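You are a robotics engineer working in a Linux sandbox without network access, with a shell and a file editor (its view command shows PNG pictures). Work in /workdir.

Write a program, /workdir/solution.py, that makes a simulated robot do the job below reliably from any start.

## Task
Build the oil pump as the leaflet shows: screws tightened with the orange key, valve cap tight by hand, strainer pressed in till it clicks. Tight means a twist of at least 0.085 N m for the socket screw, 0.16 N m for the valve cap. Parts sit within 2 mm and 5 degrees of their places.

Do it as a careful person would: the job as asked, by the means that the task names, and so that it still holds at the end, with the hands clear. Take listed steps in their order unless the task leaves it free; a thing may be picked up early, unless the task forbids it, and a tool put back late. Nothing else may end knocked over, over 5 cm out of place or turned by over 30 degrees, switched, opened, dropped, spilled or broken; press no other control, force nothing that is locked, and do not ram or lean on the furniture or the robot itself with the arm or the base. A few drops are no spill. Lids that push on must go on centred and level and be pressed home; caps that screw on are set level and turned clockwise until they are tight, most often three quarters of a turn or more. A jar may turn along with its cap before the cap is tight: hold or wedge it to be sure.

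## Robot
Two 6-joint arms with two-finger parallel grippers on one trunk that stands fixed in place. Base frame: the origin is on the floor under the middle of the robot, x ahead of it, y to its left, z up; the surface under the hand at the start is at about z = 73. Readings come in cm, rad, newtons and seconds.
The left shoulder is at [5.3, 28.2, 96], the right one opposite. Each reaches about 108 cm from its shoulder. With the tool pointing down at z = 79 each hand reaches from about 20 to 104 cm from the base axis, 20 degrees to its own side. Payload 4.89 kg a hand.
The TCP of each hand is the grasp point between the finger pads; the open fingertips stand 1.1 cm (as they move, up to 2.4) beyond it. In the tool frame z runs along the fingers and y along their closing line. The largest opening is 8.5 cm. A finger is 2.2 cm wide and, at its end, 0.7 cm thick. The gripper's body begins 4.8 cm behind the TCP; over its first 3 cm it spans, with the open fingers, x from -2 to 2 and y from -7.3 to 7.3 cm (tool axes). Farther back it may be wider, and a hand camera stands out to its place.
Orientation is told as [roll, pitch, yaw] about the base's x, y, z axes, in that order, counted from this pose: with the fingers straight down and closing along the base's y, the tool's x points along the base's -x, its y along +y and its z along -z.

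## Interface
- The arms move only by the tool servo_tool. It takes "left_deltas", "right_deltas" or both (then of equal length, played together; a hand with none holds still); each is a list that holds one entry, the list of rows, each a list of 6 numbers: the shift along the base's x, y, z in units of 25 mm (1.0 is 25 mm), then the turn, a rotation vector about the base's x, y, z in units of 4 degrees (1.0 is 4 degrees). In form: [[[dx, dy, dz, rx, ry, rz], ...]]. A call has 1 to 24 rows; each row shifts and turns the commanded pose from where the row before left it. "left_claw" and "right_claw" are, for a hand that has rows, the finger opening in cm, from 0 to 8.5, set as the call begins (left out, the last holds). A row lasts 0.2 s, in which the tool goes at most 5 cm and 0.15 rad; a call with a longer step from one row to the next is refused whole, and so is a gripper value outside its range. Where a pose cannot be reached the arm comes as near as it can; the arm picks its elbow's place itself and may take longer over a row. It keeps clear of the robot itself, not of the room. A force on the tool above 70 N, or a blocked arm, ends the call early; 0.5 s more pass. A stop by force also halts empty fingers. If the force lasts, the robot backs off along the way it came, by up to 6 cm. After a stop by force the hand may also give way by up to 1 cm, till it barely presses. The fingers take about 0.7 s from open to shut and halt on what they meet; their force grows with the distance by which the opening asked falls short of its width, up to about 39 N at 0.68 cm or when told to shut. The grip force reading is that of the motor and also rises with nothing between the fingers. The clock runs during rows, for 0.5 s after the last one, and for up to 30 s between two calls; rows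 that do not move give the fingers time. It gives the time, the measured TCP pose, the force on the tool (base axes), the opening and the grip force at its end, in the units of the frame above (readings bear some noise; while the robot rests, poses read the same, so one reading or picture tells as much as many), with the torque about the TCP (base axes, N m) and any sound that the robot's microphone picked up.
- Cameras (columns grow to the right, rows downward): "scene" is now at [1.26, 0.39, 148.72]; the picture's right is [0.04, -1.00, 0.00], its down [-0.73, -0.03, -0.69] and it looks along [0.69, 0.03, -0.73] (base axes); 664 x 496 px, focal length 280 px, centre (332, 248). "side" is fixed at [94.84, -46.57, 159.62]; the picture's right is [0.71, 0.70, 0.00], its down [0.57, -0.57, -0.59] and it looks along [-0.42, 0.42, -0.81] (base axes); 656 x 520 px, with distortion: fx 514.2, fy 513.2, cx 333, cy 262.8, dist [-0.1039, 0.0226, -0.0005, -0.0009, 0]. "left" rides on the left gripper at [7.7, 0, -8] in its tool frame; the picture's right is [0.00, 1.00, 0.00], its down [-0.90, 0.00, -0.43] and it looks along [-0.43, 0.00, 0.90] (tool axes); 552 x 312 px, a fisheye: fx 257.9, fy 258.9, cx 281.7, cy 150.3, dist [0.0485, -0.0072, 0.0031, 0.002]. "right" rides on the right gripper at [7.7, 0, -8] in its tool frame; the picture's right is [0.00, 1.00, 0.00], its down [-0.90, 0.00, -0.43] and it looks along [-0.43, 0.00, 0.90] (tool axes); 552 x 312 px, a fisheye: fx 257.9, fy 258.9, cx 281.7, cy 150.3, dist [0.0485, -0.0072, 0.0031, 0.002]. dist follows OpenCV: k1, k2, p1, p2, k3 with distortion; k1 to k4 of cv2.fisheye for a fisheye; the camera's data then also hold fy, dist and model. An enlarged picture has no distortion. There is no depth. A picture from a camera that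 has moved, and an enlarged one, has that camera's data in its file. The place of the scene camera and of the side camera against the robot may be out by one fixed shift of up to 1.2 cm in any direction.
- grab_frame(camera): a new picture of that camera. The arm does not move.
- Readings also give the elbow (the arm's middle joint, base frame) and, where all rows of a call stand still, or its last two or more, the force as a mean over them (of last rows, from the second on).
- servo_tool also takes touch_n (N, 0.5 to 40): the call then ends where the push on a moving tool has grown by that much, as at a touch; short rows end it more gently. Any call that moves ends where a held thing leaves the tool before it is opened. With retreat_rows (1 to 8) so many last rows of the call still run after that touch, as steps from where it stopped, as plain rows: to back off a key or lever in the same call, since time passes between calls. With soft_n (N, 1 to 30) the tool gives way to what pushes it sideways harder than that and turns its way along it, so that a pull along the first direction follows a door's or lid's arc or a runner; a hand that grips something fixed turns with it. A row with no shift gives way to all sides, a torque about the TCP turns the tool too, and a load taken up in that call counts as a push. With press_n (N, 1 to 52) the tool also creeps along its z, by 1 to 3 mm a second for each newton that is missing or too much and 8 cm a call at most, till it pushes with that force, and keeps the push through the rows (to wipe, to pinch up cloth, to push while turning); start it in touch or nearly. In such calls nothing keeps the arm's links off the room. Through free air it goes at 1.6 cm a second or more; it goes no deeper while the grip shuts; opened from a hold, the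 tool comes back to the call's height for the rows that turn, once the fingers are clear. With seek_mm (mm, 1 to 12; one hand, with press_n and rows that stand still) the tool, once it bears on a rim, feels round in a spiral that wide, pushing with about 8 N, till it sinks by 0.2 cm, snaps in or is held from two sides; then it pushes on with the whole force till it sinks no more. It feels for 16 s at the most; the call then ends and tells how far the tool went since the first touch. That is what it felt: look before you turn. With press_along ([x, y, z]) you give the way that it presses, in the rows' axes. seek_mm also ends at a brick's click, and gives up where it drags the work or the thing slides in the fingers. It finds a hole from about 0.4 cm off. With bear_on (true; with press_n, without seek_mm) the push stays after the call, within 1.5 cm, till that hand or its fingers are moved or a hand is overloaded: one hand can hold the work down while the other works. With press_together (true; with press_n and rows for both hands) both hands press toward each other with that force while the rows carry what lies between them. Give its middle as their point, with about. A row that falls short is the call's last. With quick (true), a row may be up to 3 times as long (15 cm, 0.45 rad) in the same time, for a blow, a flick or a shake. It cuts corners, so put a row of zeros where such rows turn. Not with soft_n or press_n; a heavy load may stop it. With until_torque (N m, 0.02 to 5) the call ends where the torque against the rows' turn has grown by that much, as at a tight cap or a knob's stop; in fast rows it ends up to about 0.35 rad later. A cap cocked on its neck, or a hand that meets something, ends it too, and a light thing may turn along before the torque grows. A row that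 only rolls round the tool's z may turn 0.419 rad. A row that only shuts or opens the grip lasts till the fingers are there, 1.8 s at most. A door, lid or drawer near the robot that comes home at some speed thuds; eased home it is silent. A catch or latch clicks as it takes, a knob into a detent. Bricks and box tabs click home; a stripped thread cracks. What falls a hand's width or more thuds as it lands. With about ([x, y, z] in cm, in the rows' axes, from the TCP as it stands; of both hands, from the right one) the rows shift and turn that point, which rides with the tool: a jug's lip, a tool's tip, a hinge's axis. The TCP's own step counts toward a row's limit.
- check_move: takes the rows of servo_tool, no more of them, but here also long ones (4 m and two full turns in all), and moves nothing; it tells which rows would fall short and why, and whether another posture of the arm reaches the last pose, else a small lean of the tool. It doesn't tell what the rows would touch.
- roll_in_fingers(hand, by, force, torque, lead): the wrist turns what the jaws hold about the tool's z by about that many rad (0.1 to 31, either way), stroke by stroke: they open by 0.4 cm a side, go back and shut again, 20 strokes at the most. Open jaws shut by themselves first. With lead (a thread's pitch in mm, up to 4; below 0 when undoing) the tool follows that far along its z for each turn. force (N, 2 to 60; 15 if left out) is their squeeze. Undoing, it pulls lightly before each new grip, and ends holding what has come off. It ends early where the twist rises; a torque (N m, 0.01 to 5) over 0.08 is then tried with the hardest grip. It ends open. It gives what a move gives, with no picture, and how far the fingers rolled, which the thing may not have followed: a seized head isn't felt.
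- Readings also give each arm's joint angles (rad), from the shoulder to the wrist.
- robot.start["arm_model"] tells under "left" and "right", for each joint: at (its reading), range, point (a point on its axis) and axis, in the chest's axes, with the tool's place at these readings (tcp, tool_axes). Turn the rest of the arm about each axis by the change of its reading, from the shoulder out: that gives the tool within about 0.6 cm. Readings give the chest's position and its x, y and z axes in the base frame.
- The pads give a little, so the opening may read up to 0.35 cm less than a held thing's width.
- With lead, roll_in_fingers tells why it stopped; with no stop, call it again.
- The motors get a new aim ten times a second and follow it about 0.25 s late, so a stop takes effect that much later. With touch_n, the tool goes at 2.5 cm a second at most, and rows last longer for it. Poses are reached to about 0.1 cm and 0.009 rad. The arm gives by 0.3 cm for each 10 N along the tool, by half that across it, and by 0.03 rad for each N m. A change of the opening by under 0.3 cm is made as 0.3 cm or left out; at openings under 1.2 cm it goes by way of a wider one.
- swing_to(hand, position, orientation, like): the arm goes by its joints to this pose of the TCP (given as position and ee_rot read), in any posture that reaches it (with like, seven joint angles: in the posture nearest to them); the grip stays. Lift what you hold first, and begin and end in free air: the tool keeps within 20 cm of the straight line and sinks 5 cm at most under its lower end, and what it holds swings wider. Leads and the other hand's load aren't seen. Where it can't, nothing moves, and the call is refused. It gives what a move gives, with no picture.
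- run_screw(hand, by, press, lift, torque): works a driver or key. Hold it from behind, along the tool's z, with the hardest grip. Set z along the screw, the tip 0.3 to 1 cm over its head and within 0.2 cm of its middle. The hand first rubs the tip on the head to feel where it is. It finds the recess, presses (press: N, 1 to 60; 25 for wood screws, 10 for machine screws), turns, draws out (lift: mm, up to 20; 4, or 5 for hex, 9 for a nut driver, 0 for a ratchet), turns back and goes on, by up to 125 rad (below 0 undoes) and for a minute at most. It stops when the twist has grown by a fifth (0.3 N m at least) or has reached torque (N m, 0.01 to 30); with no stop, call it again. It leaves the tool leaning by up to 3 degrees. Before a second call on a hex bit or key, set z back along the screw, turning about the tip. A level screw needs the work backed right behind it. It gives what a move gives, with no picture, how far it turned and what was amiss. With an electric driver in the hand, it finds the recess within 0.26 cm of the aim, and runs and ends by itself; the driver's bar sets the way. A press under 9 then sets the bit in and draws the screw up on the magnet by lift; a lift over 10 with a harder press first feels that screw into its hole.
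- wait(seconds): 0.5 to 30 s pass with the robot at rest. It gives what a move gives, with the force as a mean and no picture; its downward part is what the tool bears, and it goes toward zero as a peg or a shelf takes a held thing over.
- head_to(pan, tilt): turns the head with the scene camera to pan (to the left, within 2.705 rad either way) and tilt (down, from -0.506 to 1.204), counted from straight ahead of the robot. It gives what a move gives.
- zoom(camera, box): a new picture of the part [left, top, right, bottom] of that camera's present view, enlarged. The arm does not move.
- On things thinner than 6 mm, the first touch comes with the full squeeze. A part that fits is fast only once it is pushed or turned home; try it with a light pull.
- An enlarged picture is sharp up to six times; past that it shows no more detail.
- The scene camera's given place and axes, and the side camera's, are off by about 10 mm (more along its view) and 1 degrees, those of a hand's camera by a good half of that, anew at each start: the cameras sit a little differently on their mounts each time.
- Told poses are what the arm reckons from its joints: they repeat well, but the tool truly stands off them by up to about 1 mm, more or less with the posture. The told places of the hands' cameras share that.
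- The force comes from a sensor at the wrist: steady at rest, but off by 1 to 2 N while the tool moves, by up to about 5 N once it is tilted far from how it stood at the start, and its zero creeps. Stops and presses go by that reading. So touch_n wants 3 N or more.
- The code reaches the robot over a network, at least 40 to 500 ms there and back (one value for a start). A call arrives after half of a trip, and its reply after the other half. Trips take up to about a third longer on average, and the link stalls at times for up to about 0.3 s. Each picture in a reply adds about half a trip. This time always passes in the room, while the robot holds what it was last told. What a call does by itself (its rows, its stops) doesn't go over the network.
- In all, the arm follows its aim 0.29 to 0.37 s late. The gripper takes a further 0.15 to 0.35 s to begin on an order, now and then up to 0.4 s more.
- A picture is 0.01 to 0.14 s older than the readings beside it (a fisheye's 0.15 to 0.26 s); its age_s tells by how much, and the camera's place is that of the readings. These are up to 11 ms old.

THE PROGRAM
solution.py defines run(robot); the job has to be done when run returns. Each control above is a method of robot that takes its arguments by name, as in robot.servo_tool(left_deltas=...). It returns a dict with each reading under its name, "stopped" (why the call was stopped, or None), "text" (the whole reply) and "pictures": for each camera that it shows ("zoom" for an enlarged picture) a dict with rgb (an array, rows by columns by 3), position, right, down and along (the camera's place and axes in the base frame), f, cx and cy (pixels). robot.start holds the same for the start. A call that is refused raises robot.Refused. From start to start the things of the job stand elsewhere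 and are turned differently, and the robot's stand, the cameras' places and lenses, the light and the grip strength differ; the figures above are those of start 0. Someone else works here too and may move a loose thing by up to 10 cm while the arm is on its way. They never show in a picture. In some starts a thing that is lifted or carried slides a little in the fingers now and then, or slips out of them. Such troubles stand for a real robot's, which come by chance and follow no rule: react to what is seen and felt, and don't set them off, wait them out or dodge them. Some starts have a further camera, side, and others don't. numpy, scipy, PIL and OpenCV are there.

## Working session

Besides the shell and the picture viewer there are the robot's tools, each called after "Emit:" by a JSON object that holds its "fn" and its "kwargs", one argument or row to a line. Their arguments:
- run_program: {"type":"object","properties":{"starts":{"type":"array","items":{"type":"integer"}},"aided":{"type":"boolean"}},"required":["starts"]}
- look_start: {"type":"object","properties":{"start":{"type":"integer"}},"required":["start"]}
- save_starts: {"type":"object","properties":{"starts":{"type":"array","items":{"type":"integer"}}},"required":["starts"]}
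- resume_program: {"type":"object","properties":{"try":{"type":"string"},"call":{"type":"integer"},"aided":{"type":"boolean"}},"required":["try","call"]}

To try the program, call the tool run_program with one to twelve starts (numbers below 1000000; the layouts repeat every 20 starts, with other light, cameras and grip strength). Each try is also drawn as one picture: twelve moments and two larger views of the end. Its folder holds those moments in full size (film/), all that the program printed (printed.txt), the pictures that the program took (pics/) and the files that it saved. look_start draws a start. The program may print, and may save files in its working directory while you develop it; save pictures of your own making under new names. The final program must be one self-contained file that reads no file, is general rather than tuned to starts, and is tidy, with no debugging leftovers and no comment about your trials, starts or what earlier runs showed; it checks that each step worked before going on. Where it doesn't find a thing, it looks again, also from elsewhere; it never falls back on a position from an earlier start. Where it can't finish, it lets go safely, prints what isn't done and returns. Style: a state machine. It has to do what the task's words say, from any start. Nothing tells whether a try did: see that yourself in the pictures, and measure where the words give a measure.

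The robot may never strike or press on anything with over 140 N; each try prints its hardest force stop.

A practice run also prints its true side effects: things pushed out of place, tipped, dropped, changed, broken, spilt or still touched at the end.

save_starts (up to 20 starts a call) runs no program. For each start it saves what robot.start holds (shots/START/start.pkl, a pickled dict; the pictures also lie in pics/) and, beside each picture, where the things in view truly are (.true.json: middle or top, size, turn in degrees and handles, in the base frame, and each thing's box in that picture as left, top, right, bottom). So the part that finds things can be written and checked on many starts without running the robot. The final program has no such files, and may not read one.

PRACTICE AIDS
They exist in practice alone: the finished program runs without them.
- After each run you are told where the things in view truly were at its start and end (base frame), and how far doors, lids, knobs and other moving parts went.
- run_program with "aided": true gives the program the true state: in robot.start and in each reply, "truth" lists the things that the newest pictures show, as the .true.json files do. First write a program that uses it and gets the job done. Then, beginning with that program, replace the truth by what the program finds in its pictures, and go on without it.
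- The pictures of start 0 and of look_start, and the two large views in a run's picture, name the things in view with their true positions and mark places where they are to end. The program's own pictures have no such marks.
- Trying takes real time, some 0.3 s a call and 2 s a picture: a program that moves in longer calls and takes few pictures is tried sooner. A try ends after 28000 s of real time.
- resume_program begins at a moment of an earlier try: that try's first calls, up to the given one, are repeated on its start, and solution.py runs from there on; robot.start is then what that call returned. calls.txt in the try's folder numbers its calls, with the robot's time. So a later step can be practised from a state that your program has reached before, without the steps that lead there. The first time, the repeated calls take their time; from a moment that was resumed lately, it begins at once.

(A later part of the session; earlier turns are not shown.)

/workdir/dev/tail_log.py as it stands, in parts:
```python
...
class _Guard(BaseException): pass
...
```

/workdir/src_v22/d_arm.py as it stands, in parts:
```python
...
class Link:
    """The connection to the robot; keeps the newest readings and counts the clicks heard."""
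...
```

View /tmp/a.png

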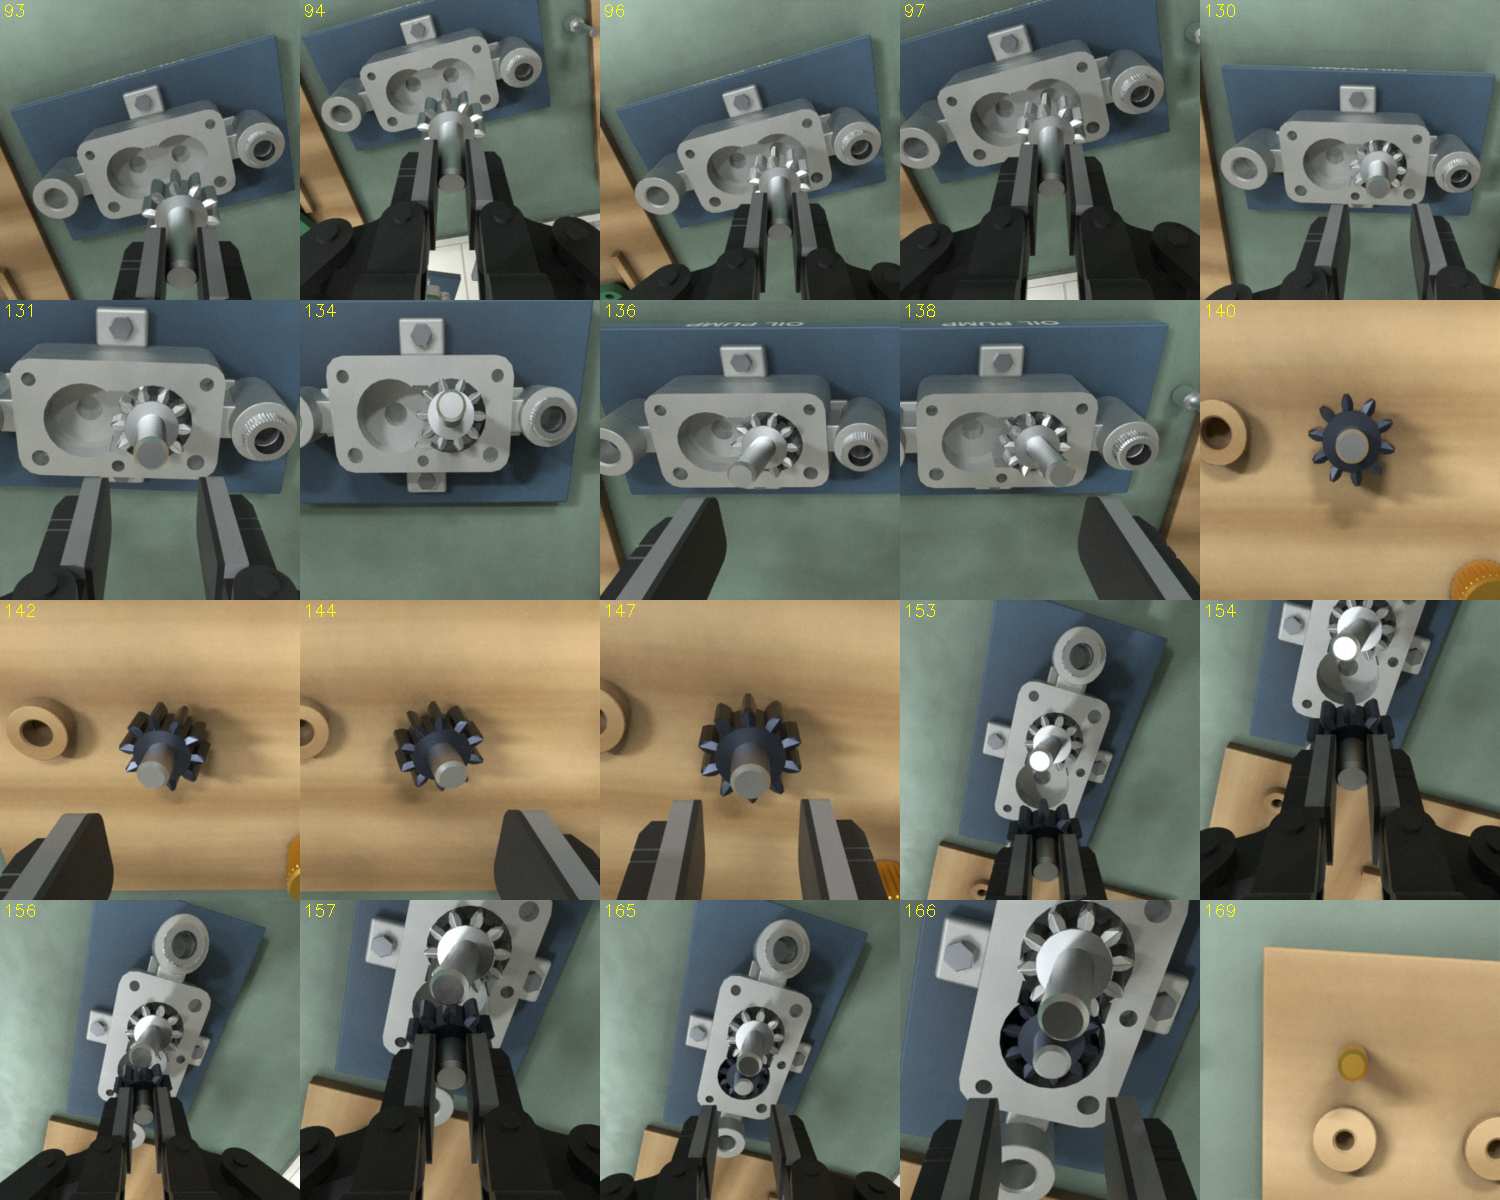

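View /tmp/b.png

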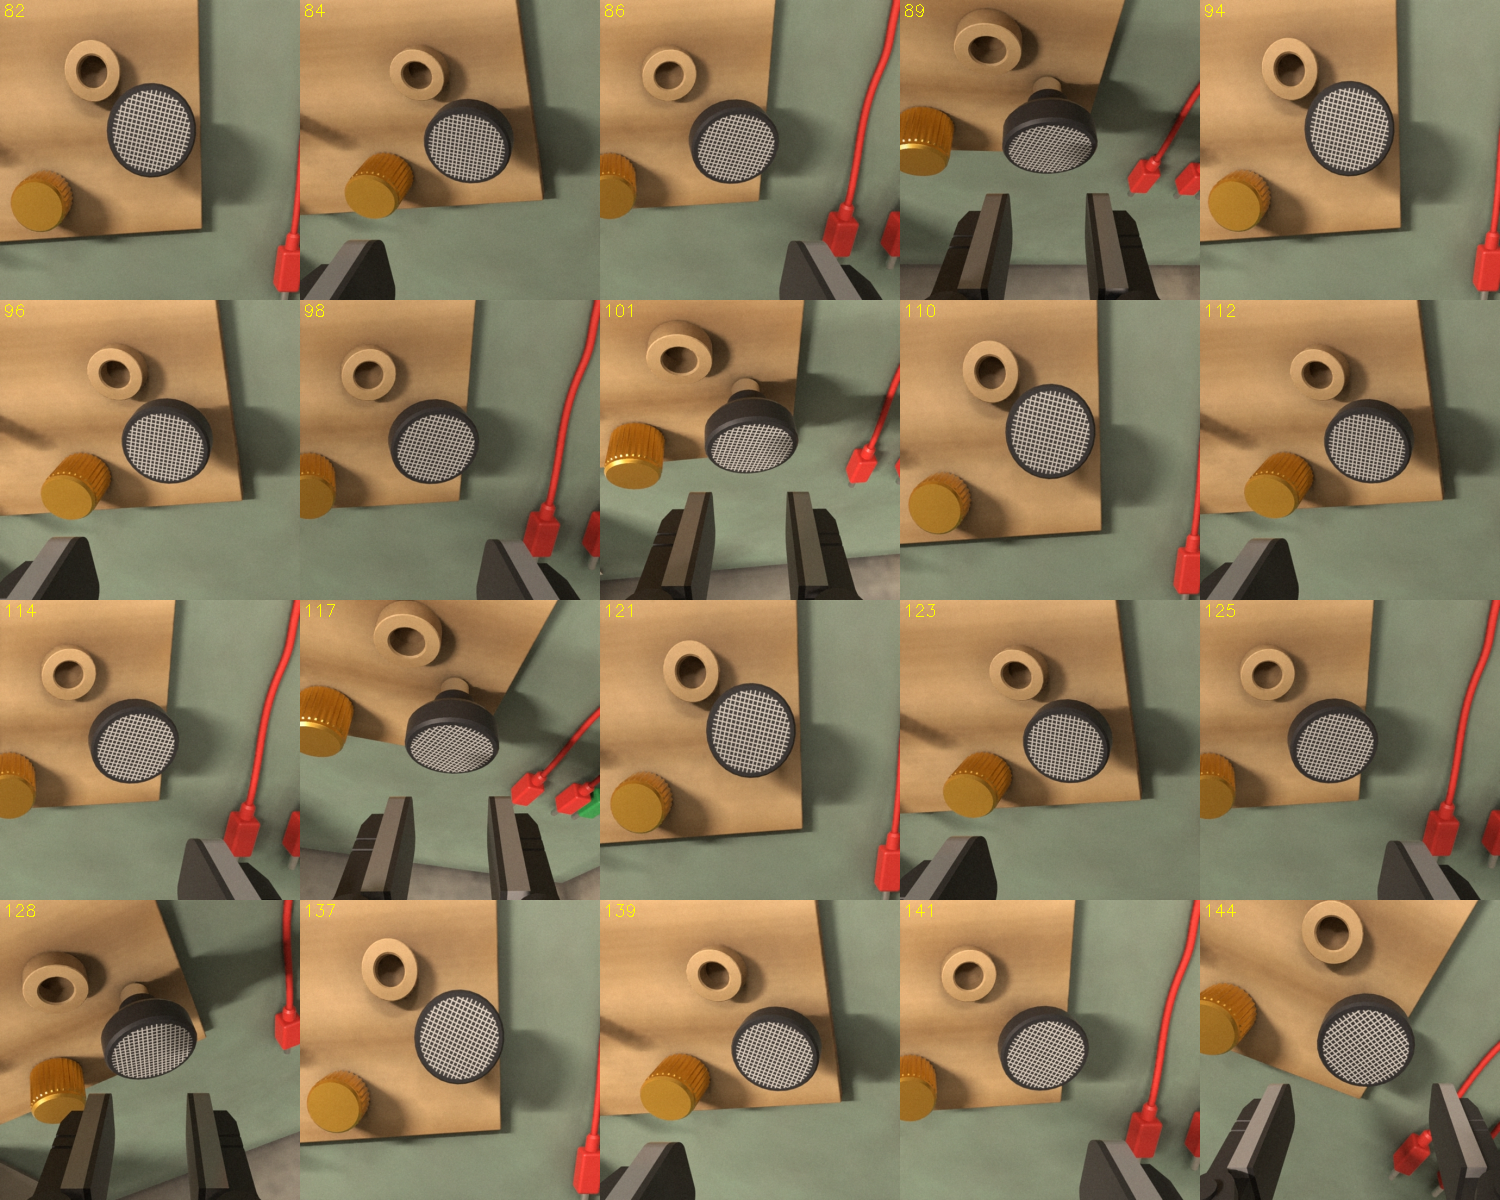

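```bash
cd /workdir; cat > dev/short.py <<'E'
_c0=Link.call
def _c1(self,control,**a):
    if _N[0]>=_MAXN or (_TAG[0].startswith('long gear RECOVER')): raise _Guard('calls')
    return _c0(self,control,**a)
Link.call=_c1
_MAXN=150; _UNTIL[0]='short gear'
E
./mk.sh tail_log short; cat dev/off.py | head -40; cat dev/stock.py | head -40; sed -n 1,199p src/c_vision.py
```

```text
"""Offline views from a plain run's pics."""
import sys,json,glob,cv2,numpy as np
sys.path.insert(0,"/tmp")
from solution import *
np.set_printoptions(precision=2,suppress=True,linewidth=170)
MOUNT=pose(frame(np.array((-0.43,0,0.9)),np.array((0,1.,0))),(7.7,0,-8))
def load(d,n,white=np.ones(3),err=np.eye(4),opening=8.5):
    f=glob.glob(f'{d}/{n:03d}_*.png')[0]; p=json.load(open(f[:-3]+'json')); rgb=cv2.imread(f)[...,::-1].copy()
    told=pose(frame(np.array(p['along']),np.array(p['right'])),p['position'])
    return View(rgb,told@err,p['f'],(p['cx'],p['cy']),white,p.get('dist'),Body(hand_shape(opening,False),told@inv(MOUNT)))
def calib(d,wide,ns,xy,yaw):
    white=mat_colour(load(d,wide),TABLE_TOP); views=[load(d,n,white) for n in ns]; found=[]
    for half in (0,np.pi):
        start=Body(PUMP,pose(rot((yaw+half)*Z),(*xy,TABLE_TOP)))
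        seen,_=max((fit(start.at(moved(start.T,(x,y,0))),views[:1],0.7,give=(1,1,1,.01,.01,.1)) for x in(-1,0,1) for y in(-1,0,1)),key=lambda p:p[1])
        for share in (0,.5,1):
            x,y=(seen.T+share*(start.T-seen.T))[:2,3]
            guess=seen.at(pose(rot(heading(seen.T)*Z),(x,y,TABLE_TOP)))
            first=inv(views[0].T)@guess.T@inv(seen.T)@views[0].T
            placed,error,_=calibrate(guess,[v.corrected(first) for v in views],1.0)
            placed,rest,agree=calibrate(placed,[v.corrected(first@error) for v in views],.25)
            found.append((agree,placed,first@error@rest))
    return (white,*max(found,key=lambda t:t[0]))
def aim(vs):
    us=[unit(v.T[:3,:3]@np.array([*((np.array(v.rgb.shape[1::-1])/2-v.centre)/v.f),1])) for v in vs]
    P=[np.eye(3)-np.outer(u,u) for u in us]
    return np.linalg.solve(sum(P),sum(p@v.eye for p,v in zip(P,vs)))
def calib_all(d,wide,ns,xy,yaw,dxy=(0,0)):
    white=mat_colour(load(d,wide),TABLE_TOP); views=[load(d,n,white) for n in ns]; found=[]
    for half in (0,np.pi):
        start=Body(PUMP,pose(rot((yaw+half)*Z),(*xy,TABLE_TOP)))
        seen,_=max((fit(start.at(moved(start.T,(x,y,0))),views[:1],0.7,give=(1,1,1,.01,.01,.1)) for x in(-1,0,1) for y in(-1,0,1)),key=lambda p:p[1])
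        for share in (0,.5,1):
            x,y=(seen.T+share*(start.T-seen.T))[:2,3]
            guess=seen.at(pose(rot(heading(seen.T)*Z),(x,y,TABLE_TOP)))
            first=inv(views[0].T)@guess.T@inv(seen.T)@views[0].T
            placed,error,_=calibrate(guess,[v.corrected(first) for v in views],1.0)
            placed,rest,agree=calibrate(placed,[v.corrected(first@error) for v in views],.25)
            e=first@error@rest
            each=[fit(placed,[v.corrected(e)],0.1,give=(1e-3,)*6)[1] for v in views]
# take_stock on the saved surveys, against the layouts' truth
import sys; sys.path.insert(0,'/workdir/dev')
from rv import *
NAME={'long-shafted pump gear':'long gear','short-shafted pump gear':'short gear','locating pin':'pin','pump cover':'cover','relief plunger':'plunger','relief spring':'spring','socket screw':'screw','valve cap':'cap','oil strainer':'strainer'}
def truth(s):
    out={}
    for f in glob.glob(f'/workdir/shots/{s%20}/pics/*.true.json'):
        j=json.load(open(f))
        for x in (j if isinstance(j,list) else j['things']):
            if x['name'] in NAME: out[tuple(x['centre'])]=NAME[x['name']]
    return out
tot=collections.Counter()
for run in sys.argv[1:]:
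    sv=[(s['side'],s) for s in shots(run) if s['tag'].strip()=='SURVEY']; last=max(s['call'] for _,s in sv)
    job=at(run,last+1); f=job.finder
    for n in list(f.loose):
        if f.loose[n].name!='key': f.forget(n)
    t0=time.process_time()
    for side,names in (('right',('cover','pin','screw')),('left',('long gear','short gear','plunger','spring','cap','strainer'))):
        f.take_stock([view(s) for sd,s in sv if sd==side and 'dist' not in s or sd==side and s.get('dist') is None][-8:],names)
    T=truth(int(run.split('start')[1])); bad=[]
    for n,k in f.loose.items():
        if k.name=='key': continue
        m=job.bench.things[n].middle; d=min([np.linalg.norm((m-c)[:2]) for c,kk in T.items() if kk==k.name]+[99])
        if d<1.2: tot['ok']+=1; tot['err']+=d
        else: bad.append(k.name); tot['false']+=1
    miss=[k.name for k in KINDS.values() for _ in range(k.count-len(f.known(k)))]; tot['miss']+=len(miss)
    print(run,'false',bad,'missing',miss,'%.0fs'%(time.process_time()-t0),flush=True)
print(dict(tot))


# -------------------------------------------------------------------- vision

# Each stuff's log(red / green) and log(blue / green), counted from the mat's, and how widely these scatter.
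HUES = {'mat': (0, 0, 0.04, 0.04), 'wood': (0.34, -0.23, 0.06, 0.08), 'shade': (0.46, -0.42, 0.07, 0.09),
        'blue': (-0.06, 0.25, 0.06, 0.07), 'steel': (0.14, 0.06, 0.055, 0.1), 'brass': (0.45, -0.95, 0.16, 0.25),
        'green': (-0.4, -0.22, 0.12, 0.1), 'red': (1.1, -0.08, 0.3, 0.13), 'orange': (0.9, -0.78, 0.1, 0.2),
        'yellow': (0.27, -1.25, 0.05, 0.25)}


class View:
    """A picture with the pose and lens of its camera; hand is the gripper that may block it."""

    def __init__(self, rgb, T, f, centre, white, fisheye=None, hand=None):
        self.rgb, self.T, self.f, self.centre = rgb, T, f, np.asarray(centre, float)
        self.white, self.fisheye, self.hand = white, fisheye, hand
        self._tones, self._stuffs = None, None

    @property
    def eye(self):
        return self.T[:3, 3]

    @property
    def tones(self):
        """The picture, smoothed, with the shadows lifted."""
        if self._tones is None:
            self._tones = cv2.GaussianBlur(np.sqrt((self.rgb + np.float32(4)) / np.float32(259)), (0, 0), 0.9)
        return self._tones

    def likeness(self, stuff):
        """For each pixel, how likely it shows this stuff."""
        if self._stuffs is None:
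            logs = np.log((cv2.GaussianBlur(self.rgb.astype(np.float32), (0, 0), 0.9) + 3) / np.float32(self.white))
            red, green, blue = cv2.split(logs)
            odds = {name: (1 + (((red - green - u) / du) ** 2 + ((blue - green - v) / dv) ** 2) / 6) ** -4
                    / (du * dv) ** 0.5 for name, (u, v, du, dv) in HUES.items()}
            total = sum(odds.values())
            share = {name: value / total for name, value in odds.items()}
            share['wood'] += share.pop('shade')
            around = ndimage.percentile_filter(cv2.resize(green, (32, 32), interpolation=cv2.INTER_AREA), 60, 13)
            lighter = green - cv2.resize(around, green.shape[::-1])
            dark, bright = np.clip((-lighter - 0.35) / 0.4, 0, 1), np.clip((lighter - 0.25) / 0.3, 0, 1)
            share['black'] = dark * (share['steel'] + share['blue'] + 0.4 * (share['mat'] + share['wood']))
            share['paper'] = share['steel'] * (green > -0.1)
            share['steel'] *= 1 - 0.6 * dark - 0.6 * bright
            share['grey'] = np.minimum(share['steel'] + share['black'], 1)
            self._stuffs = {name: (255 * value).astype(np.uint8) for name, value in share.items()}
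        return self._stuffs[stuff] / np.float32(255)

    def silhouette(self, bodies):
        """A mask of the pixels that the bodies cover."""
        mask = np.zeros(self.rgb.shape[:2], np.uint8)
        for body in bodies:
            for solid in body.shape.solids:
                points = apply(body.T, solid.surface(0.3 * np.linalg.norm(solid.high - solid.low)))
                points = points[apply(inv(self.T), points)[:, 2] > 1]
                if len(points) > 2:
                    corners = np.clip(self.project(points), -4000, 4000).round().astype(np.int32)
                    cv2.fillConvexPoly(mask, cv2.convexHull(corners), 1)
        return mask

    def corrected(self, error):
        """The same picture, with its camera moved by error in the camera's own frame."""
        view = copy.copy(self)
        view.T = self.T @ error
        return view

    def relative_to(self, T):
        """The same picture, with its camera told in the frame T."""
        hand = self.hand and self.hand.at(inv(T) @ self.hand.T)
        return View(self.rgb, inv(T) @ self.T, self.f, self.centre, self.white, self.fisheye, hand)

    def project(self, points):
        c = apply(inv(self.T), points)
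        if self.fisheye is None:
            flat = c[..., :2] / np.maximum(c[..., 2:], 1e-3)
        else:
            off = np.maximum(np.hypot(c[..., 0], c[..., 1]), 1e-9)
            a = np.arctan2(off, c[..., 2])
            flat = c[..., :2] * (a * np.polyval([*self.fisheye[::-1], 1], a * a) / off)[..., None]
        return flat * self.f + self.centre - 0.5

    def within(self, pixels, border=2):
        height, width = self.rgb.shape[:2]
        return ((pixels >= border) & (pixels < (width - 1 - border, height - 1 - border))).all(-1)

    def shows(self, points, blockers=()):
        """Which points lie in the picture with nothing in front of them."""
        seen = self.within(self.project(points))
        for body in [*blockers, *filter(None, [self.hand])]:
            if seen.any():
                seen[seen] = ~body.hides(points[seen], self.eye, 0.03)
        return seen

    def sample(self, image, pixels):
        pixels = np.clip(pixels, -9, 9999).astype(np.float32)
        return cv2.remap(image, pixels[..., 0], pixels[..., 1], cv2.INTER_LINEAR, borderMode=cv2.BORDER_REPLICATE)

    def outline(self, body, blockers=()):
        """The body's visible edge points and tangents, in its own frame."""
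        points, tangents = body.shape.outline(apply(inv(body.T), self.eye))
        seen = self.shows(apply(body.T, points), blockers)
        return points[seen], tangents[seen]

    def edge_offsets(self, points, tangents, reach):
        """For edge points of a model: how far (cm) the nearest edge of the picture lies across each.

        Returns the offsets, a weight for each, and the directions in space that they are measured along.
        """
        rays = points - self.eye
        across = unit(np.cross(tangents, rays))
        pixels = self.project(points)
        along = unit(self.project(points + 0.01 * tangents) - pixels)
        normal = along[:, ::-1] * (1, -1)
        scale = ((self.project(points + 0.01 * across) - pixels) * normal).sum(1) / 0.01
        span = int(np.clip(reach * np.median(np.abs(scale)), 2.5, 60)) + 3
        steps = np.arange(-span, span + 1)
        line = pixels[:, None] + normal[:, None] * steps[:, None]
        before, on, after = (self.sample(self.tones, line + k * along[:, None]) for k in (-1.5, 0, 1.5))
        mean = (before + on + after) / 3
        slope = np.linalg.norm(mean[:, 2:] - mean[:, :-2], axis=2) / 2
        sideways = np.linalg.norm(after - before, axis=2)[:, 2:-2] / 3
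        left, mid, right = slope[:, :-2], slope[:, 1:-1], slope[:, 2:]
        quality = (mid >= left) * (mid > right) * (sideways < 0.7 * mid) * mid ** 2 / (mid ** 2 + 0.011 ** 2)
        best = (quality * (1 + 8 * mid) * np.exp(-(steps[2:-2] / (span - 2)) ** 2 * 1.5)).argmax(1)
        left, mid, right, quality = (a[np.arange(len(best)), best] for a in (left, mid, right, quality))
        found = steps[2:-2][best] + np.clip(0.5 * (left - right) / np.minimum(left - 2 * mid + right, -1e-9), -0.5, 0.5)
        usable = self.within(pixels) & (np.abs(scale) > 1e-3)
        return found / np.where(usable, scale, 1), quality * usable, across


def robust_step(jacobian, offsets, weights, tolerance, stiffness, pull):
    """The least-squares step that heeds only the offsets that agree, held back by a spring."""
    step = np.zeros(jacobian.shape[1])
    for width in (2.0, 1.4, 1.0):
        w = weights / (1 + ((offsets - jacobian @ step) / (width * tolerance)) ** 2) ** 2 / (3 * tolerance) ** 2
        step = np.linalg.solve((jacobian.T * w) @ jacobian + stiffness, (jacobian.T * w) @ offsets + pull)
    return step


def reaches(first, last=0.05):
    """Search widths that narrow from the first to the last."""
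    return [*np.geomspace(first, last, int(np.log(max(first / last, 1)) / np.log(1.4)) + 2), last]


def fit(body, views, slack, blockers=(), give=(1, 1, 1, 0.5, 0.5, 0.5), axes=np.eye(3), about=None):
    """Moves a body till its edges lie on those of the pictures; returns it and the share of edges that agree.

    slack is how far it may be off. give tells, for shifts along and turns about the axes, how far the
    given pose is in doubt.
    """
    about = body.shape.middle if about is None else about
    T, total, outlines = body.T, np.zeros(6), []
    stiffness = np.diag(np.asarray(give, float) ** -2)
    finest = max(0.04, 2.2 * min(np.linalg.norm(v.eye - body.middle) / v.f for v in views))
    agree = 0.0
    for index, reach in enumerate(reaches(max(slack, finest), finest)):
        if index % 3 == 0:
            outlines = [(view, *view.outline(body.at(T), blockers)) for view in views]
        centre, rows = apply(T, about), []
        for view, points, tangents in outlines:
            if len(points):
                points = apply(T, points)
                offsets, weights, across = view.edge_offsets(points, tangents @ T[:3, :3].T, reach)
                rows.append((np.hstack([across @ axes, np.cross(points - centre, across) @ axes]), offsets, weights))
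        if not rows:
            return body, 0.0
        jacobian, offsets, weights = joined(rows)
        step = robust_step(jacobian, offsets, weights, 0.4 * reach, stiffness, -stiffness @ total)
        total += step
        T = moved(turned(T, axes @ step[3:], centre), axes @ step[:3])
        agree = float(np.mean(weights * np.exp(-((offsets - jacobian @ step) / (0.7 * reach)) ** 2)))
    return body.at(T), agree


def calibrate(pump, views, slack, blockers=()):
    """Finds the pump's pose together with the error of the camera's mount; returns both and the agreement."""
    T, error, total = pump.T, np.eye(4), np.zeros(10)
    stiffness = np.diag(np.array([1, 1, 0.15, 0.1, 0.5, 0.5, 0.5, 0.015, 0.015, 0.015]) ** -2.0)
    told, views = views, [view.corrected(error) for view in views]
    outlines = [view.outline(pump, blockers) for view in views]
    for reach in reaches(slack, 0.07) + [0.07] * 2:
        rows = []
        for view, (points, tangents) in zip(views, outlines):
            if not len(points):
                return pump, np.eye(4), 0.0
            points = apply(T, points)
            offsets, weights, across = view.edge_offsets(points, tangents @ T[:3, :3].T, reach)
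            rows.append((np.hstack([across, np.cross(points - T[:3, 3], across)[:, 2:], -across @ view.T[:3, :3],
                                    -np.cross(points - view.eye, across) @ view.T[:3, :3]]), offsets, weights))
        jacobian, offsets, weights = joined(rows)
        step = robust_step(jacobian, offsets, weights, 0.4 * reach, stiffness, -stiffness @ total)
        total += step
        T = moved(turned(T, step[3] * Z, T[:3, 3]), step[:3])
        error = error @ pose(rot(step[7:]), step[4:7])
        for view, first in zip(views, told):
            view.T = first.T @ error
    return pump.at(T), error, float(np.mean(weights * np.exp(-((offsets - jacobian @ step) / 0.05) ** 2)))
```

Emit:
{"fn": "run_program", "kwargs": {
  "starts": [225,230],
  "aided": false
}}

```text
start 225: the program ran to its end; ended at 207 s after 106 calls; force stops 0; side effects: none; picture: runs/023_start225/film.png
truly, at the start (base frame, cm): oil pump middle [57.0, 13.5, 76.0], turned -90.0 degrees; long-shafted pump gear middle [68.5, 51.2, 77.1], turned 29.0 degrees; short-shafted pump gear middle [63.2, 36.2, 76.0], turned -173.0 degrees; locating pin middle [50.2, -26.5, 74.2], turned -90.0 degrees; locating pin middle [51.1, -20.0, 75.1], turned -5.0 degrees; pump cover middle [70.0, -8.3, 75.0], turned 97.0 degrees; relief plunger middle [56.1, 25.2, 75.2], turned -21.0 degrees; relief spring middle [47.7, 35.8, 74.6], turned -164.0 degrees; socket screw middle [52.2, -14.0, 74.3], turned -49.0 degrees; socket screw middle [59.3, -18.6, 74.3], turned 150.0 degrees; socket screw middle [56.4, -27.1, 73.4], turned -98.0 degrees; valve cap middle [70.4, 42.6, 75.2], turned -143.0 degrees; oil strainer middle [56.2, 53.2, 75.0], turned -8.0 degrees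; t-handled hex key middle [64.6, -17.9, 79.0], turned -94.0 degrees; pump cover parts board middle [61.0, -10.7, 75.4], turned -94.0 degrees; pump gear parts board middle [61.0, 39.0, 74.0], turned -90.0 degrees
truly, at the end (base frame, cm): oil pump middle [57.0, 13.5, 76.0], turned -90.0 degrees; long-shafted pump gear middle [57.0, 15.0, 78.2], turned -5.0 degrees; short-shafted pump gear middle [63.2, 36.2, 76.0], turned -173.0 degrees; locating pin middle [50.2, -26.5, 74.2], turned -90.0 degrees; locating pin middle [51.1, -20.0, 75.1], turned -5.0 degrees; pump cover middle [70.0, -8.3, 75.0], turned 97.0 degrees; relief plunger middle [56.1, 25.2, 75.2], turned -21.0 degrees; relief spring middle [47.7, 35.8, 74.6], turned -164.0 degrees; socket screw middle [52.2, -14.0, 74.3], turned -49.0 degrees; socket screw middle [59.3, -18.6, 74.3], turned 150.0 degrees; socket screw middle [56.4, -27.1, 73.4], turned -98.0 degrees; valve cap middle [70.4, 42.6, 75.2], turned -143.0 degrees; oil strainer middle [56.2, 53.2, 75.0], turned -8.0 degrees; pump gear parts board middle [61.0, 39.0, 74.0], turned -90.0 degrees; pump cover parts board middle [61.0, -10.7, 75.4], turned -94.0 degrees; oil pump leaflet middle [86.6, 10.6, 86.3], turned -92.0 degrees
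Not done: guard at long gear BEGIN_STEP

start 230: the program ran to its end; ended at 146 s after 89 calls; force stops 0; side effects: none; picture: runs/023_start230/film.png
truly, at the start (base frame, cm): oil pump middle [56.2, 3.6, 76.0], turned -112.0 degrees; long-shafted pump gear middle [53.5, 30.5, 76.2], turned -22.0 degrees; short-shafted pump gear middle [55.0, 40.5, 76.0], turned -17.0 degrees; locating pin middle [56.5, -31.4, 75.1], turned 73.0 degrees; locating pin middle [73.2, -7.2, 74.2], turned 51.0 degrees; pump cover middle [71.0, -19.3, 75.3], turned 171.0 degrees; relief plunger middle [77.7, 25.4, 76.1], turned 58.0 degrees; relief spring middle [71.9, 28.1, 75.5], turned -135.0 degrees; socket screw middle [56.4, -19.6, 74.3], turned 36.0 degrees; socket screw middle [55.8, -25.9, 74.3], turned 33.0 degrees; socket screw middle [63.6, -32.8, 74.3], turned 82.0 degrees; valve cap middle [75.8, 33.0, 75.2], turned 103.0 degrees; oil strainer middle [71.9, 39.2, 75.9], turned 76.0 degrees; red test lead middle [65.3, 50.0, 73.3]; pump gear parts board middle [66.7, 29.0, 74.0], turned -86.0 degrees; green test lead middle [65.3, 56.0, 73.3]
truly, at the end (base frame, cm): oil pump middle [56.2, 3.6, 76.0], turned -112.0 degrees; long-shafted pump gear middle [53.5, 30.5, 76.2], turned -22.0 degrees; short-shafted pump gear middle [55.0, 40.5, 76.0], turned -17.0 degrees; locating pin middle [56.5, -31.4, 75.1], turned 73.0 degrees; locating pin middle [73.2, -7.2, 74.2], turned 51.0 degrees; pump cover middle [71.0, -19.3, 75.3], turned 171.0 degrees; relief plunger middle [77.7, 25.4, 76.1], turned 58.0 degrees; relief spring middle [71.9, 28.1, 75.5], turned -135.0 degrees; socket screw middle [56.4, -19.6, 74.3], turned 36.0 degrees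; socket screw middle [55.8, -25.9, 74.3], turned 33.0 degrees; socket screw middle [63.6, -32.8, 74.3], turned 82.0 degrees; valve cap middle [75.8, 33.0, 75.2], turned 103.0 degrees; oil strainer middle [71.9, 39.2, 75.9], turned 76.0 degrees; pump gear parts board middle [66.7, 29.0, 74.0], turned -86.0 degrees; red test lead middle [65.3, 50.0, 73.3]; red plug middle [80.9, 48.0, 73.7], turned 90.0 degrees
Not done: guard at long gear RECOVER
```

```bash
cd /workdir; source dev/L.sh; W=260; L 225 0 200; echo; L 230 0 200; cat dev/rv.py; sed -n '/def close_looks/,/^    def [a-bd-z]/p' src/f_bench.py; grep -n "def creep" -A32 src/f_bench.py
```

```text
[0 0] ## CALIBRATE cpu 1
[30 48] calibrate left [0.02 0.28 0.35] [-0.47 -0.19 0.38] [57.03 13.54 73.13] -89.97
[53 95] calibrate right [ 0.41 -0.38 0.54] [ 0.32 -0.22 0.34] [57.02 13.36 72.84] -90.05
[53 95] ## SURVEY cpu 15
[78 123] spot cover ['1.20']
[78 123] spot pin ['1.06', '0.95', '0.58', '0.56', '0.52', '0.52']
[78 123] spot screw ['0.92', '0.91', '0.89', '0.56', '0.53', '0.50']
[78 123] take_stock cover 2[70. -8.5 75. ] pin 3[ 51.1 -20.1 75.1] screw 4[ 59.3 -18.7 74.3] screw 5[ 52.2 -14.1 74.4] screw 6[ 56.4 -27.3 73.5] pin 7[ 50.2 -26.6 74.2]
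[78 123] spot long gear ['0.85', '0.75', '0.51', '0.50']
[78 123] spot short gear ['0.91']
[78 123] spot cap ['1.07']
[78 123] spot strainer ['0.97', '0.40']
[78 123] spot plunger ['0.81', '0.68', '0.65', '0.64', '0.51', '0.49']
[78 123] spot spring ['1.28']
[78 123] take_stock strainer 8[56.5 53.1 75.1] cap 9[70.4 42.7 75.3] short gear 10[63.2 36.2 76. ] long gear 11[68.5 51.3 77.1] spring 12[47.7 35.8 74.6] plunger 13[56.1 25.2 75.2]
[78 123] ## long gear FIND cpu 52
[84 164] examine long gear 11 0.90 [68.55 51.25 77.1 ] ax[-0. -0. 1.] 5
[84 164] ## long gear PICK cpu 55
[84 164] choose_grip left TOP w 1.20 open 2.40 lean 0 worth 0.00
[90 177] close_on left 1.16 T [-0.03 -0. 6.66] [ 0. 0. -1.]
[91 180] ## long gear OFFER l cpu 55
[93 184] look_at_base True [0.07 0.19]
[94 184] look_at_load 0.05 [-0.03 0.04 -0.02] 0deg
[96 188] look_at_base True [ 0.02 -0.02]
[97 188] look_at_load 0.03 [ 0.02 -0.02 -0.01] 0deg
[98 190] ## long gear FIT l cpu 56
[100 198] < servo l {'touch_n': 4} [57.0, 15.01, 81.67] [-0.1, 0.2, 0.3] touch
[101 200] < servo l {'touch_n': 4} [57.03, 15.04, 81.66] [-0.1, 0.0, 0.5] touch
[101 200] sinks True [-0.03 -0.02 0.19]
[102 201] < servo l {'press_n': 6} [57.02, 15.04, 81.66] [-1.7, 0.6, 5.0] 
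[104 206] ## long gear CHECK cpu 56
[105 206] look_at_base True [0. 0.03]
[106 206] inspect 1 0.77 [-0.01 -0.02 0.15]
[106 206] GUARD until
[106 206] PRINT Not done: guard at long gear BEGIN_STEP
[106 206] peak MB 268 cpu 56.04 wall 194.98

[0 0] ## CALIBRATE cpu 0
[30 41] calibrate left [ 0.36 -0.53 1.14] [ 0.16 -0.24 0.28] [56.22 3.61 73.05] -111.88
[55 83] calibrate right [-0.17 0.33 -1.03] [-0.14 -0.43 0.47] [56.2 3.6 72.95] -111.95
[55 83] ## SURVEY cpu 16
[80 104] spot cover ['1.33']
[80 104] spot pin ['1.12', '1.06']
[80 104] spot screw ['0.91', '0.90', '0.89', '0.63', '0.63', '0.60']
[80 104] take_stock cover 2[ 71. -19.3 75.2] pin 3[73.1 -7.2 74.2] pin 4[ 56.5 -31.4 75.1] screw 5[ 56.3 -19.5 74.3] screw 6[ 63.5 -32.8 74.3] screw 7[ 55.8 -25.9 74.3]
[80 104] spot long gear ['0.88', '0.57']
[80 104] spot short gear ['1.00']
[80 104] spot cap ['1.14']
[80 104] spot strainer ['1.02']
[80 104] spot plunger ['0.77', '0.77', '0.55', '0.55', '0.54', '0.51']
[80 104] spot spring ['1.20']
[80 104] take_stock strainer 8[72.4 39.7 76.3] cap 9[75.8 33.1 75.2] short gear 10[55. 40.5 76. ] long gear 11[71.7 39.4 78.2] spring 12[71.9 28.1 75.5] plunger 13[81.5 59.2 75. ]
[80 104] ## long gear FIND cpu 44
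[86 140] examine long gear 11 0.81 [71.79 39.37 78.23] ax[-0.5 -0.13 0.86] 0
[86 140] ## long gear PICK cpu 46
[86 140] choose_grip left TOP w 1.20 open 2.40 lean 31 worth 0.00
[89 146] PRINT long gear: the part is no longer where it was
[89 146] ## long gear RECOVER cpu 46
[89 146] GUARD calls
[89 146] PRINT Not done: guard at long gear RECOVER
[89 146] peak MB 268 cpu 46.49 wall 145.32
# helpers to look at a logged run
from core import *
import os
_cwd=os.getcwd(); os.makedirs('/tmp/mt',exist_ok=True); os.chdir('/tmp/mt'); _src=open('/workdir/dev/tail_log.py').read()
exec(_src[_src.index('_SHAPES='):_src.index('_SNAPS=')]+_src[_src.index('class _Wrap'):_src.index('def _wrap_state')]); _N=[0]; _LINK=[0]; os.chdir(_cwd)
import pickle as _pk
class Rb:
    start={}
    class Refused(Exception): pass
def at(run,call):
    """job as it was at the last state begun at or before call"""
    f=open(f'/workdir/runs/{run}/snaps.pkl','rb'); pickle.load(f); n=0
    with contextlib.suppress(EOFError):
        while True:
            d=pickle.load(f)
            if d['n']>call: break
            n=d['n']
    return _restore(Rb(),run,n,True)[0]
@functools.lru_cache(2)
def SS(run): return {s['call']:s for s in shots(run)}
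def views(run,a,b): return [(c,view(s)) for c,s in SS(run).items() if a<=c<=b]
def setpose(job,run,c): job.bench.link.readings.update(SS(run)[c]['readings'])
def label(im,t): cv2.putText(im,t,(2,12),0,.42,(0,255,255)); return im
def plain(v,n=300): return cv2.resize(gam(v.rgb[...,::-1]),(n,int(n*v.rgb.shape[0]/v.rgb.shape[1])),interpolation=cv2.INTER_AREA)
import re as _re
@functools.lru_cache(4)
def REP(run):
    out={}
    for block in open(f'/workdir/runs/{run}/replies.txt').read().split('--- ')[1:]:
        head,*lines=block.split('\n'); d={'head':head}
        for l in lines:
            m=_re.match(r'\s*([\w ]+): (\[[-\d., ]*\]|[-\d.]+)$',l)
            if m: d[m[1]]=json.loads(m[2])
        out[int(head.split()[0])]=d
    return out
def setrep(job,run,c): job.bench.link.readings.update(REP(run)[c])
    def close_looks(self, arm, body, radius):
        """Pictures of a body from three sides, or none if the arm cannot get there."""
        target, points = body.middle, apply(body.T, body.shape.surface(0.6))
        blockers = [other for other in self.around(target, 20) if other.distance(target) > 0.3]
        options = []
        for yaw, pitch, roll in ((0, 0, 0), (0, -0.3, 0), (0, 0, 0.35), (0, -0.3, 0.35), (0.9, 0, 0), (-0.9, 0, 0),
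                                 (0, 0.35, 0), (0, -0.6, 0), (0, 0, -0.35)):
            axes = tilted(yaw, pitch, roll)
            for far, (back, aside) in itertools.product(
                    (21, 26), ((0.1, 0), (0.55, 0.3), (0.55, -0.3), (0.15, 0.4), (0.15, -0.4))):
                eye = target + far * axes @ unit((back, aside, -1))
                T = self.station(arm, eye, axes)
                if self.room(arm, T, FULL_OPEN, alone=True) > 1.5:
                    hidden = np.mean(np.any([other.hides(points, eye, -0.02) for other in blockers], 0))
                    options.append((T, unit(eye - target),
                                    far / 30 + 2 * hidden + 0.3 * (abs(yaw) + abs(pitch) + abs(roll))))
            if len(options) > 13:
                break
        if len(options) < 3:
            return []

        def worth(trio):
            a, b, c = (way for _, way, _ in trio)
            return 3 * min(angle(a, b), angle(b, c), angle(a, c), 0.5) - sum(cost for _, _, cost in trio)

        views = []
        self.rest(self.other(arm))
        trio = max(itertools.combinations(options, 3), key=worth)
        spares = sorted((option for option in options if all(option is not other for other in trio)),
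                        key=lambda option: option[2])
        for T, _, _ in [*trio, *spares[:5]]:
            if len(views) < 3:
                with contextlib.suppress(NoWay):
                    self.travel(arm, T, FULL_OPEN)
                    views.append(arm.close_view(target, radius))
        return views if len(views) > 1 else []

    def survey(self, arm, centre):
192:    def creep(self, arm, goal, touch, stride=0.5):
193-        """Moves straight and slowly to a tool pose or till the tool meets something; returns how far it falls short."""
194-        short = np.inf
195-        for _ in range(3):
196-            stopped = self.link.play({arm: arm.between(arm.pose, goal, stride, 0.04)}, touch_n=touch)['stopped']
197-            before, short = short, float(np.linalg.norm(arm.pose[:3, 3] - goal[:3, 3]))
198-            if arm.load and (arm.opening < 0.15 or 'left the tool' in (stopped or '')):
199-                raise Setback(f'the load has slipped from the {arm.side} hand')
200-            if not stopped or short < 0.12 or short > before - 0.1:
201-                break
202-        return short
203-
204-    def rest(self, arm):
205-        """Sends the arm out of the way."""
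206-        if np.linalg.norm((arm.pose - arm.home)[:3, 3]) > 2:
207-            self.travel(arm, arm.home)
208-
209-    # ---- looking
210-
211-    def station(self, arm, eye, axes):
212-        """The tool pose, with these axes, that puts the arm's camera at the eye."""
213-        return pose(axes, eye - axes @ arm.camera[:3, 3])
214-
215-    def facing(self, arm, target, distance, axes):
216-        """The tool pose, with these axes, from which the camera sees the target clear of the fingers."""
217-        return self.station(arm, target - distance * axes @ arm.camera[:3, :3] @ LINE_OF_SIGHT, axes)
218-
219-    def vantage(self, arm, target, sides, near):
220-        """A free tool pose, turned much like near, that sees the target from the first side that it can; or None."""
221-        sight = frame(arm.camera[:3, :3] @ LINE_OF_SIGHT)
222-        for side, far in itertools.product(sides, (24, 29)):
223-            rolls = [frame(-side) @ rot(roll * Z) @ sight.T for roll in spread(0, 2 * np.pi, 0.4)]
224-            for axes in sorted(rolls, key=lambda axes: turn_between(axes, near))[:7]:
```

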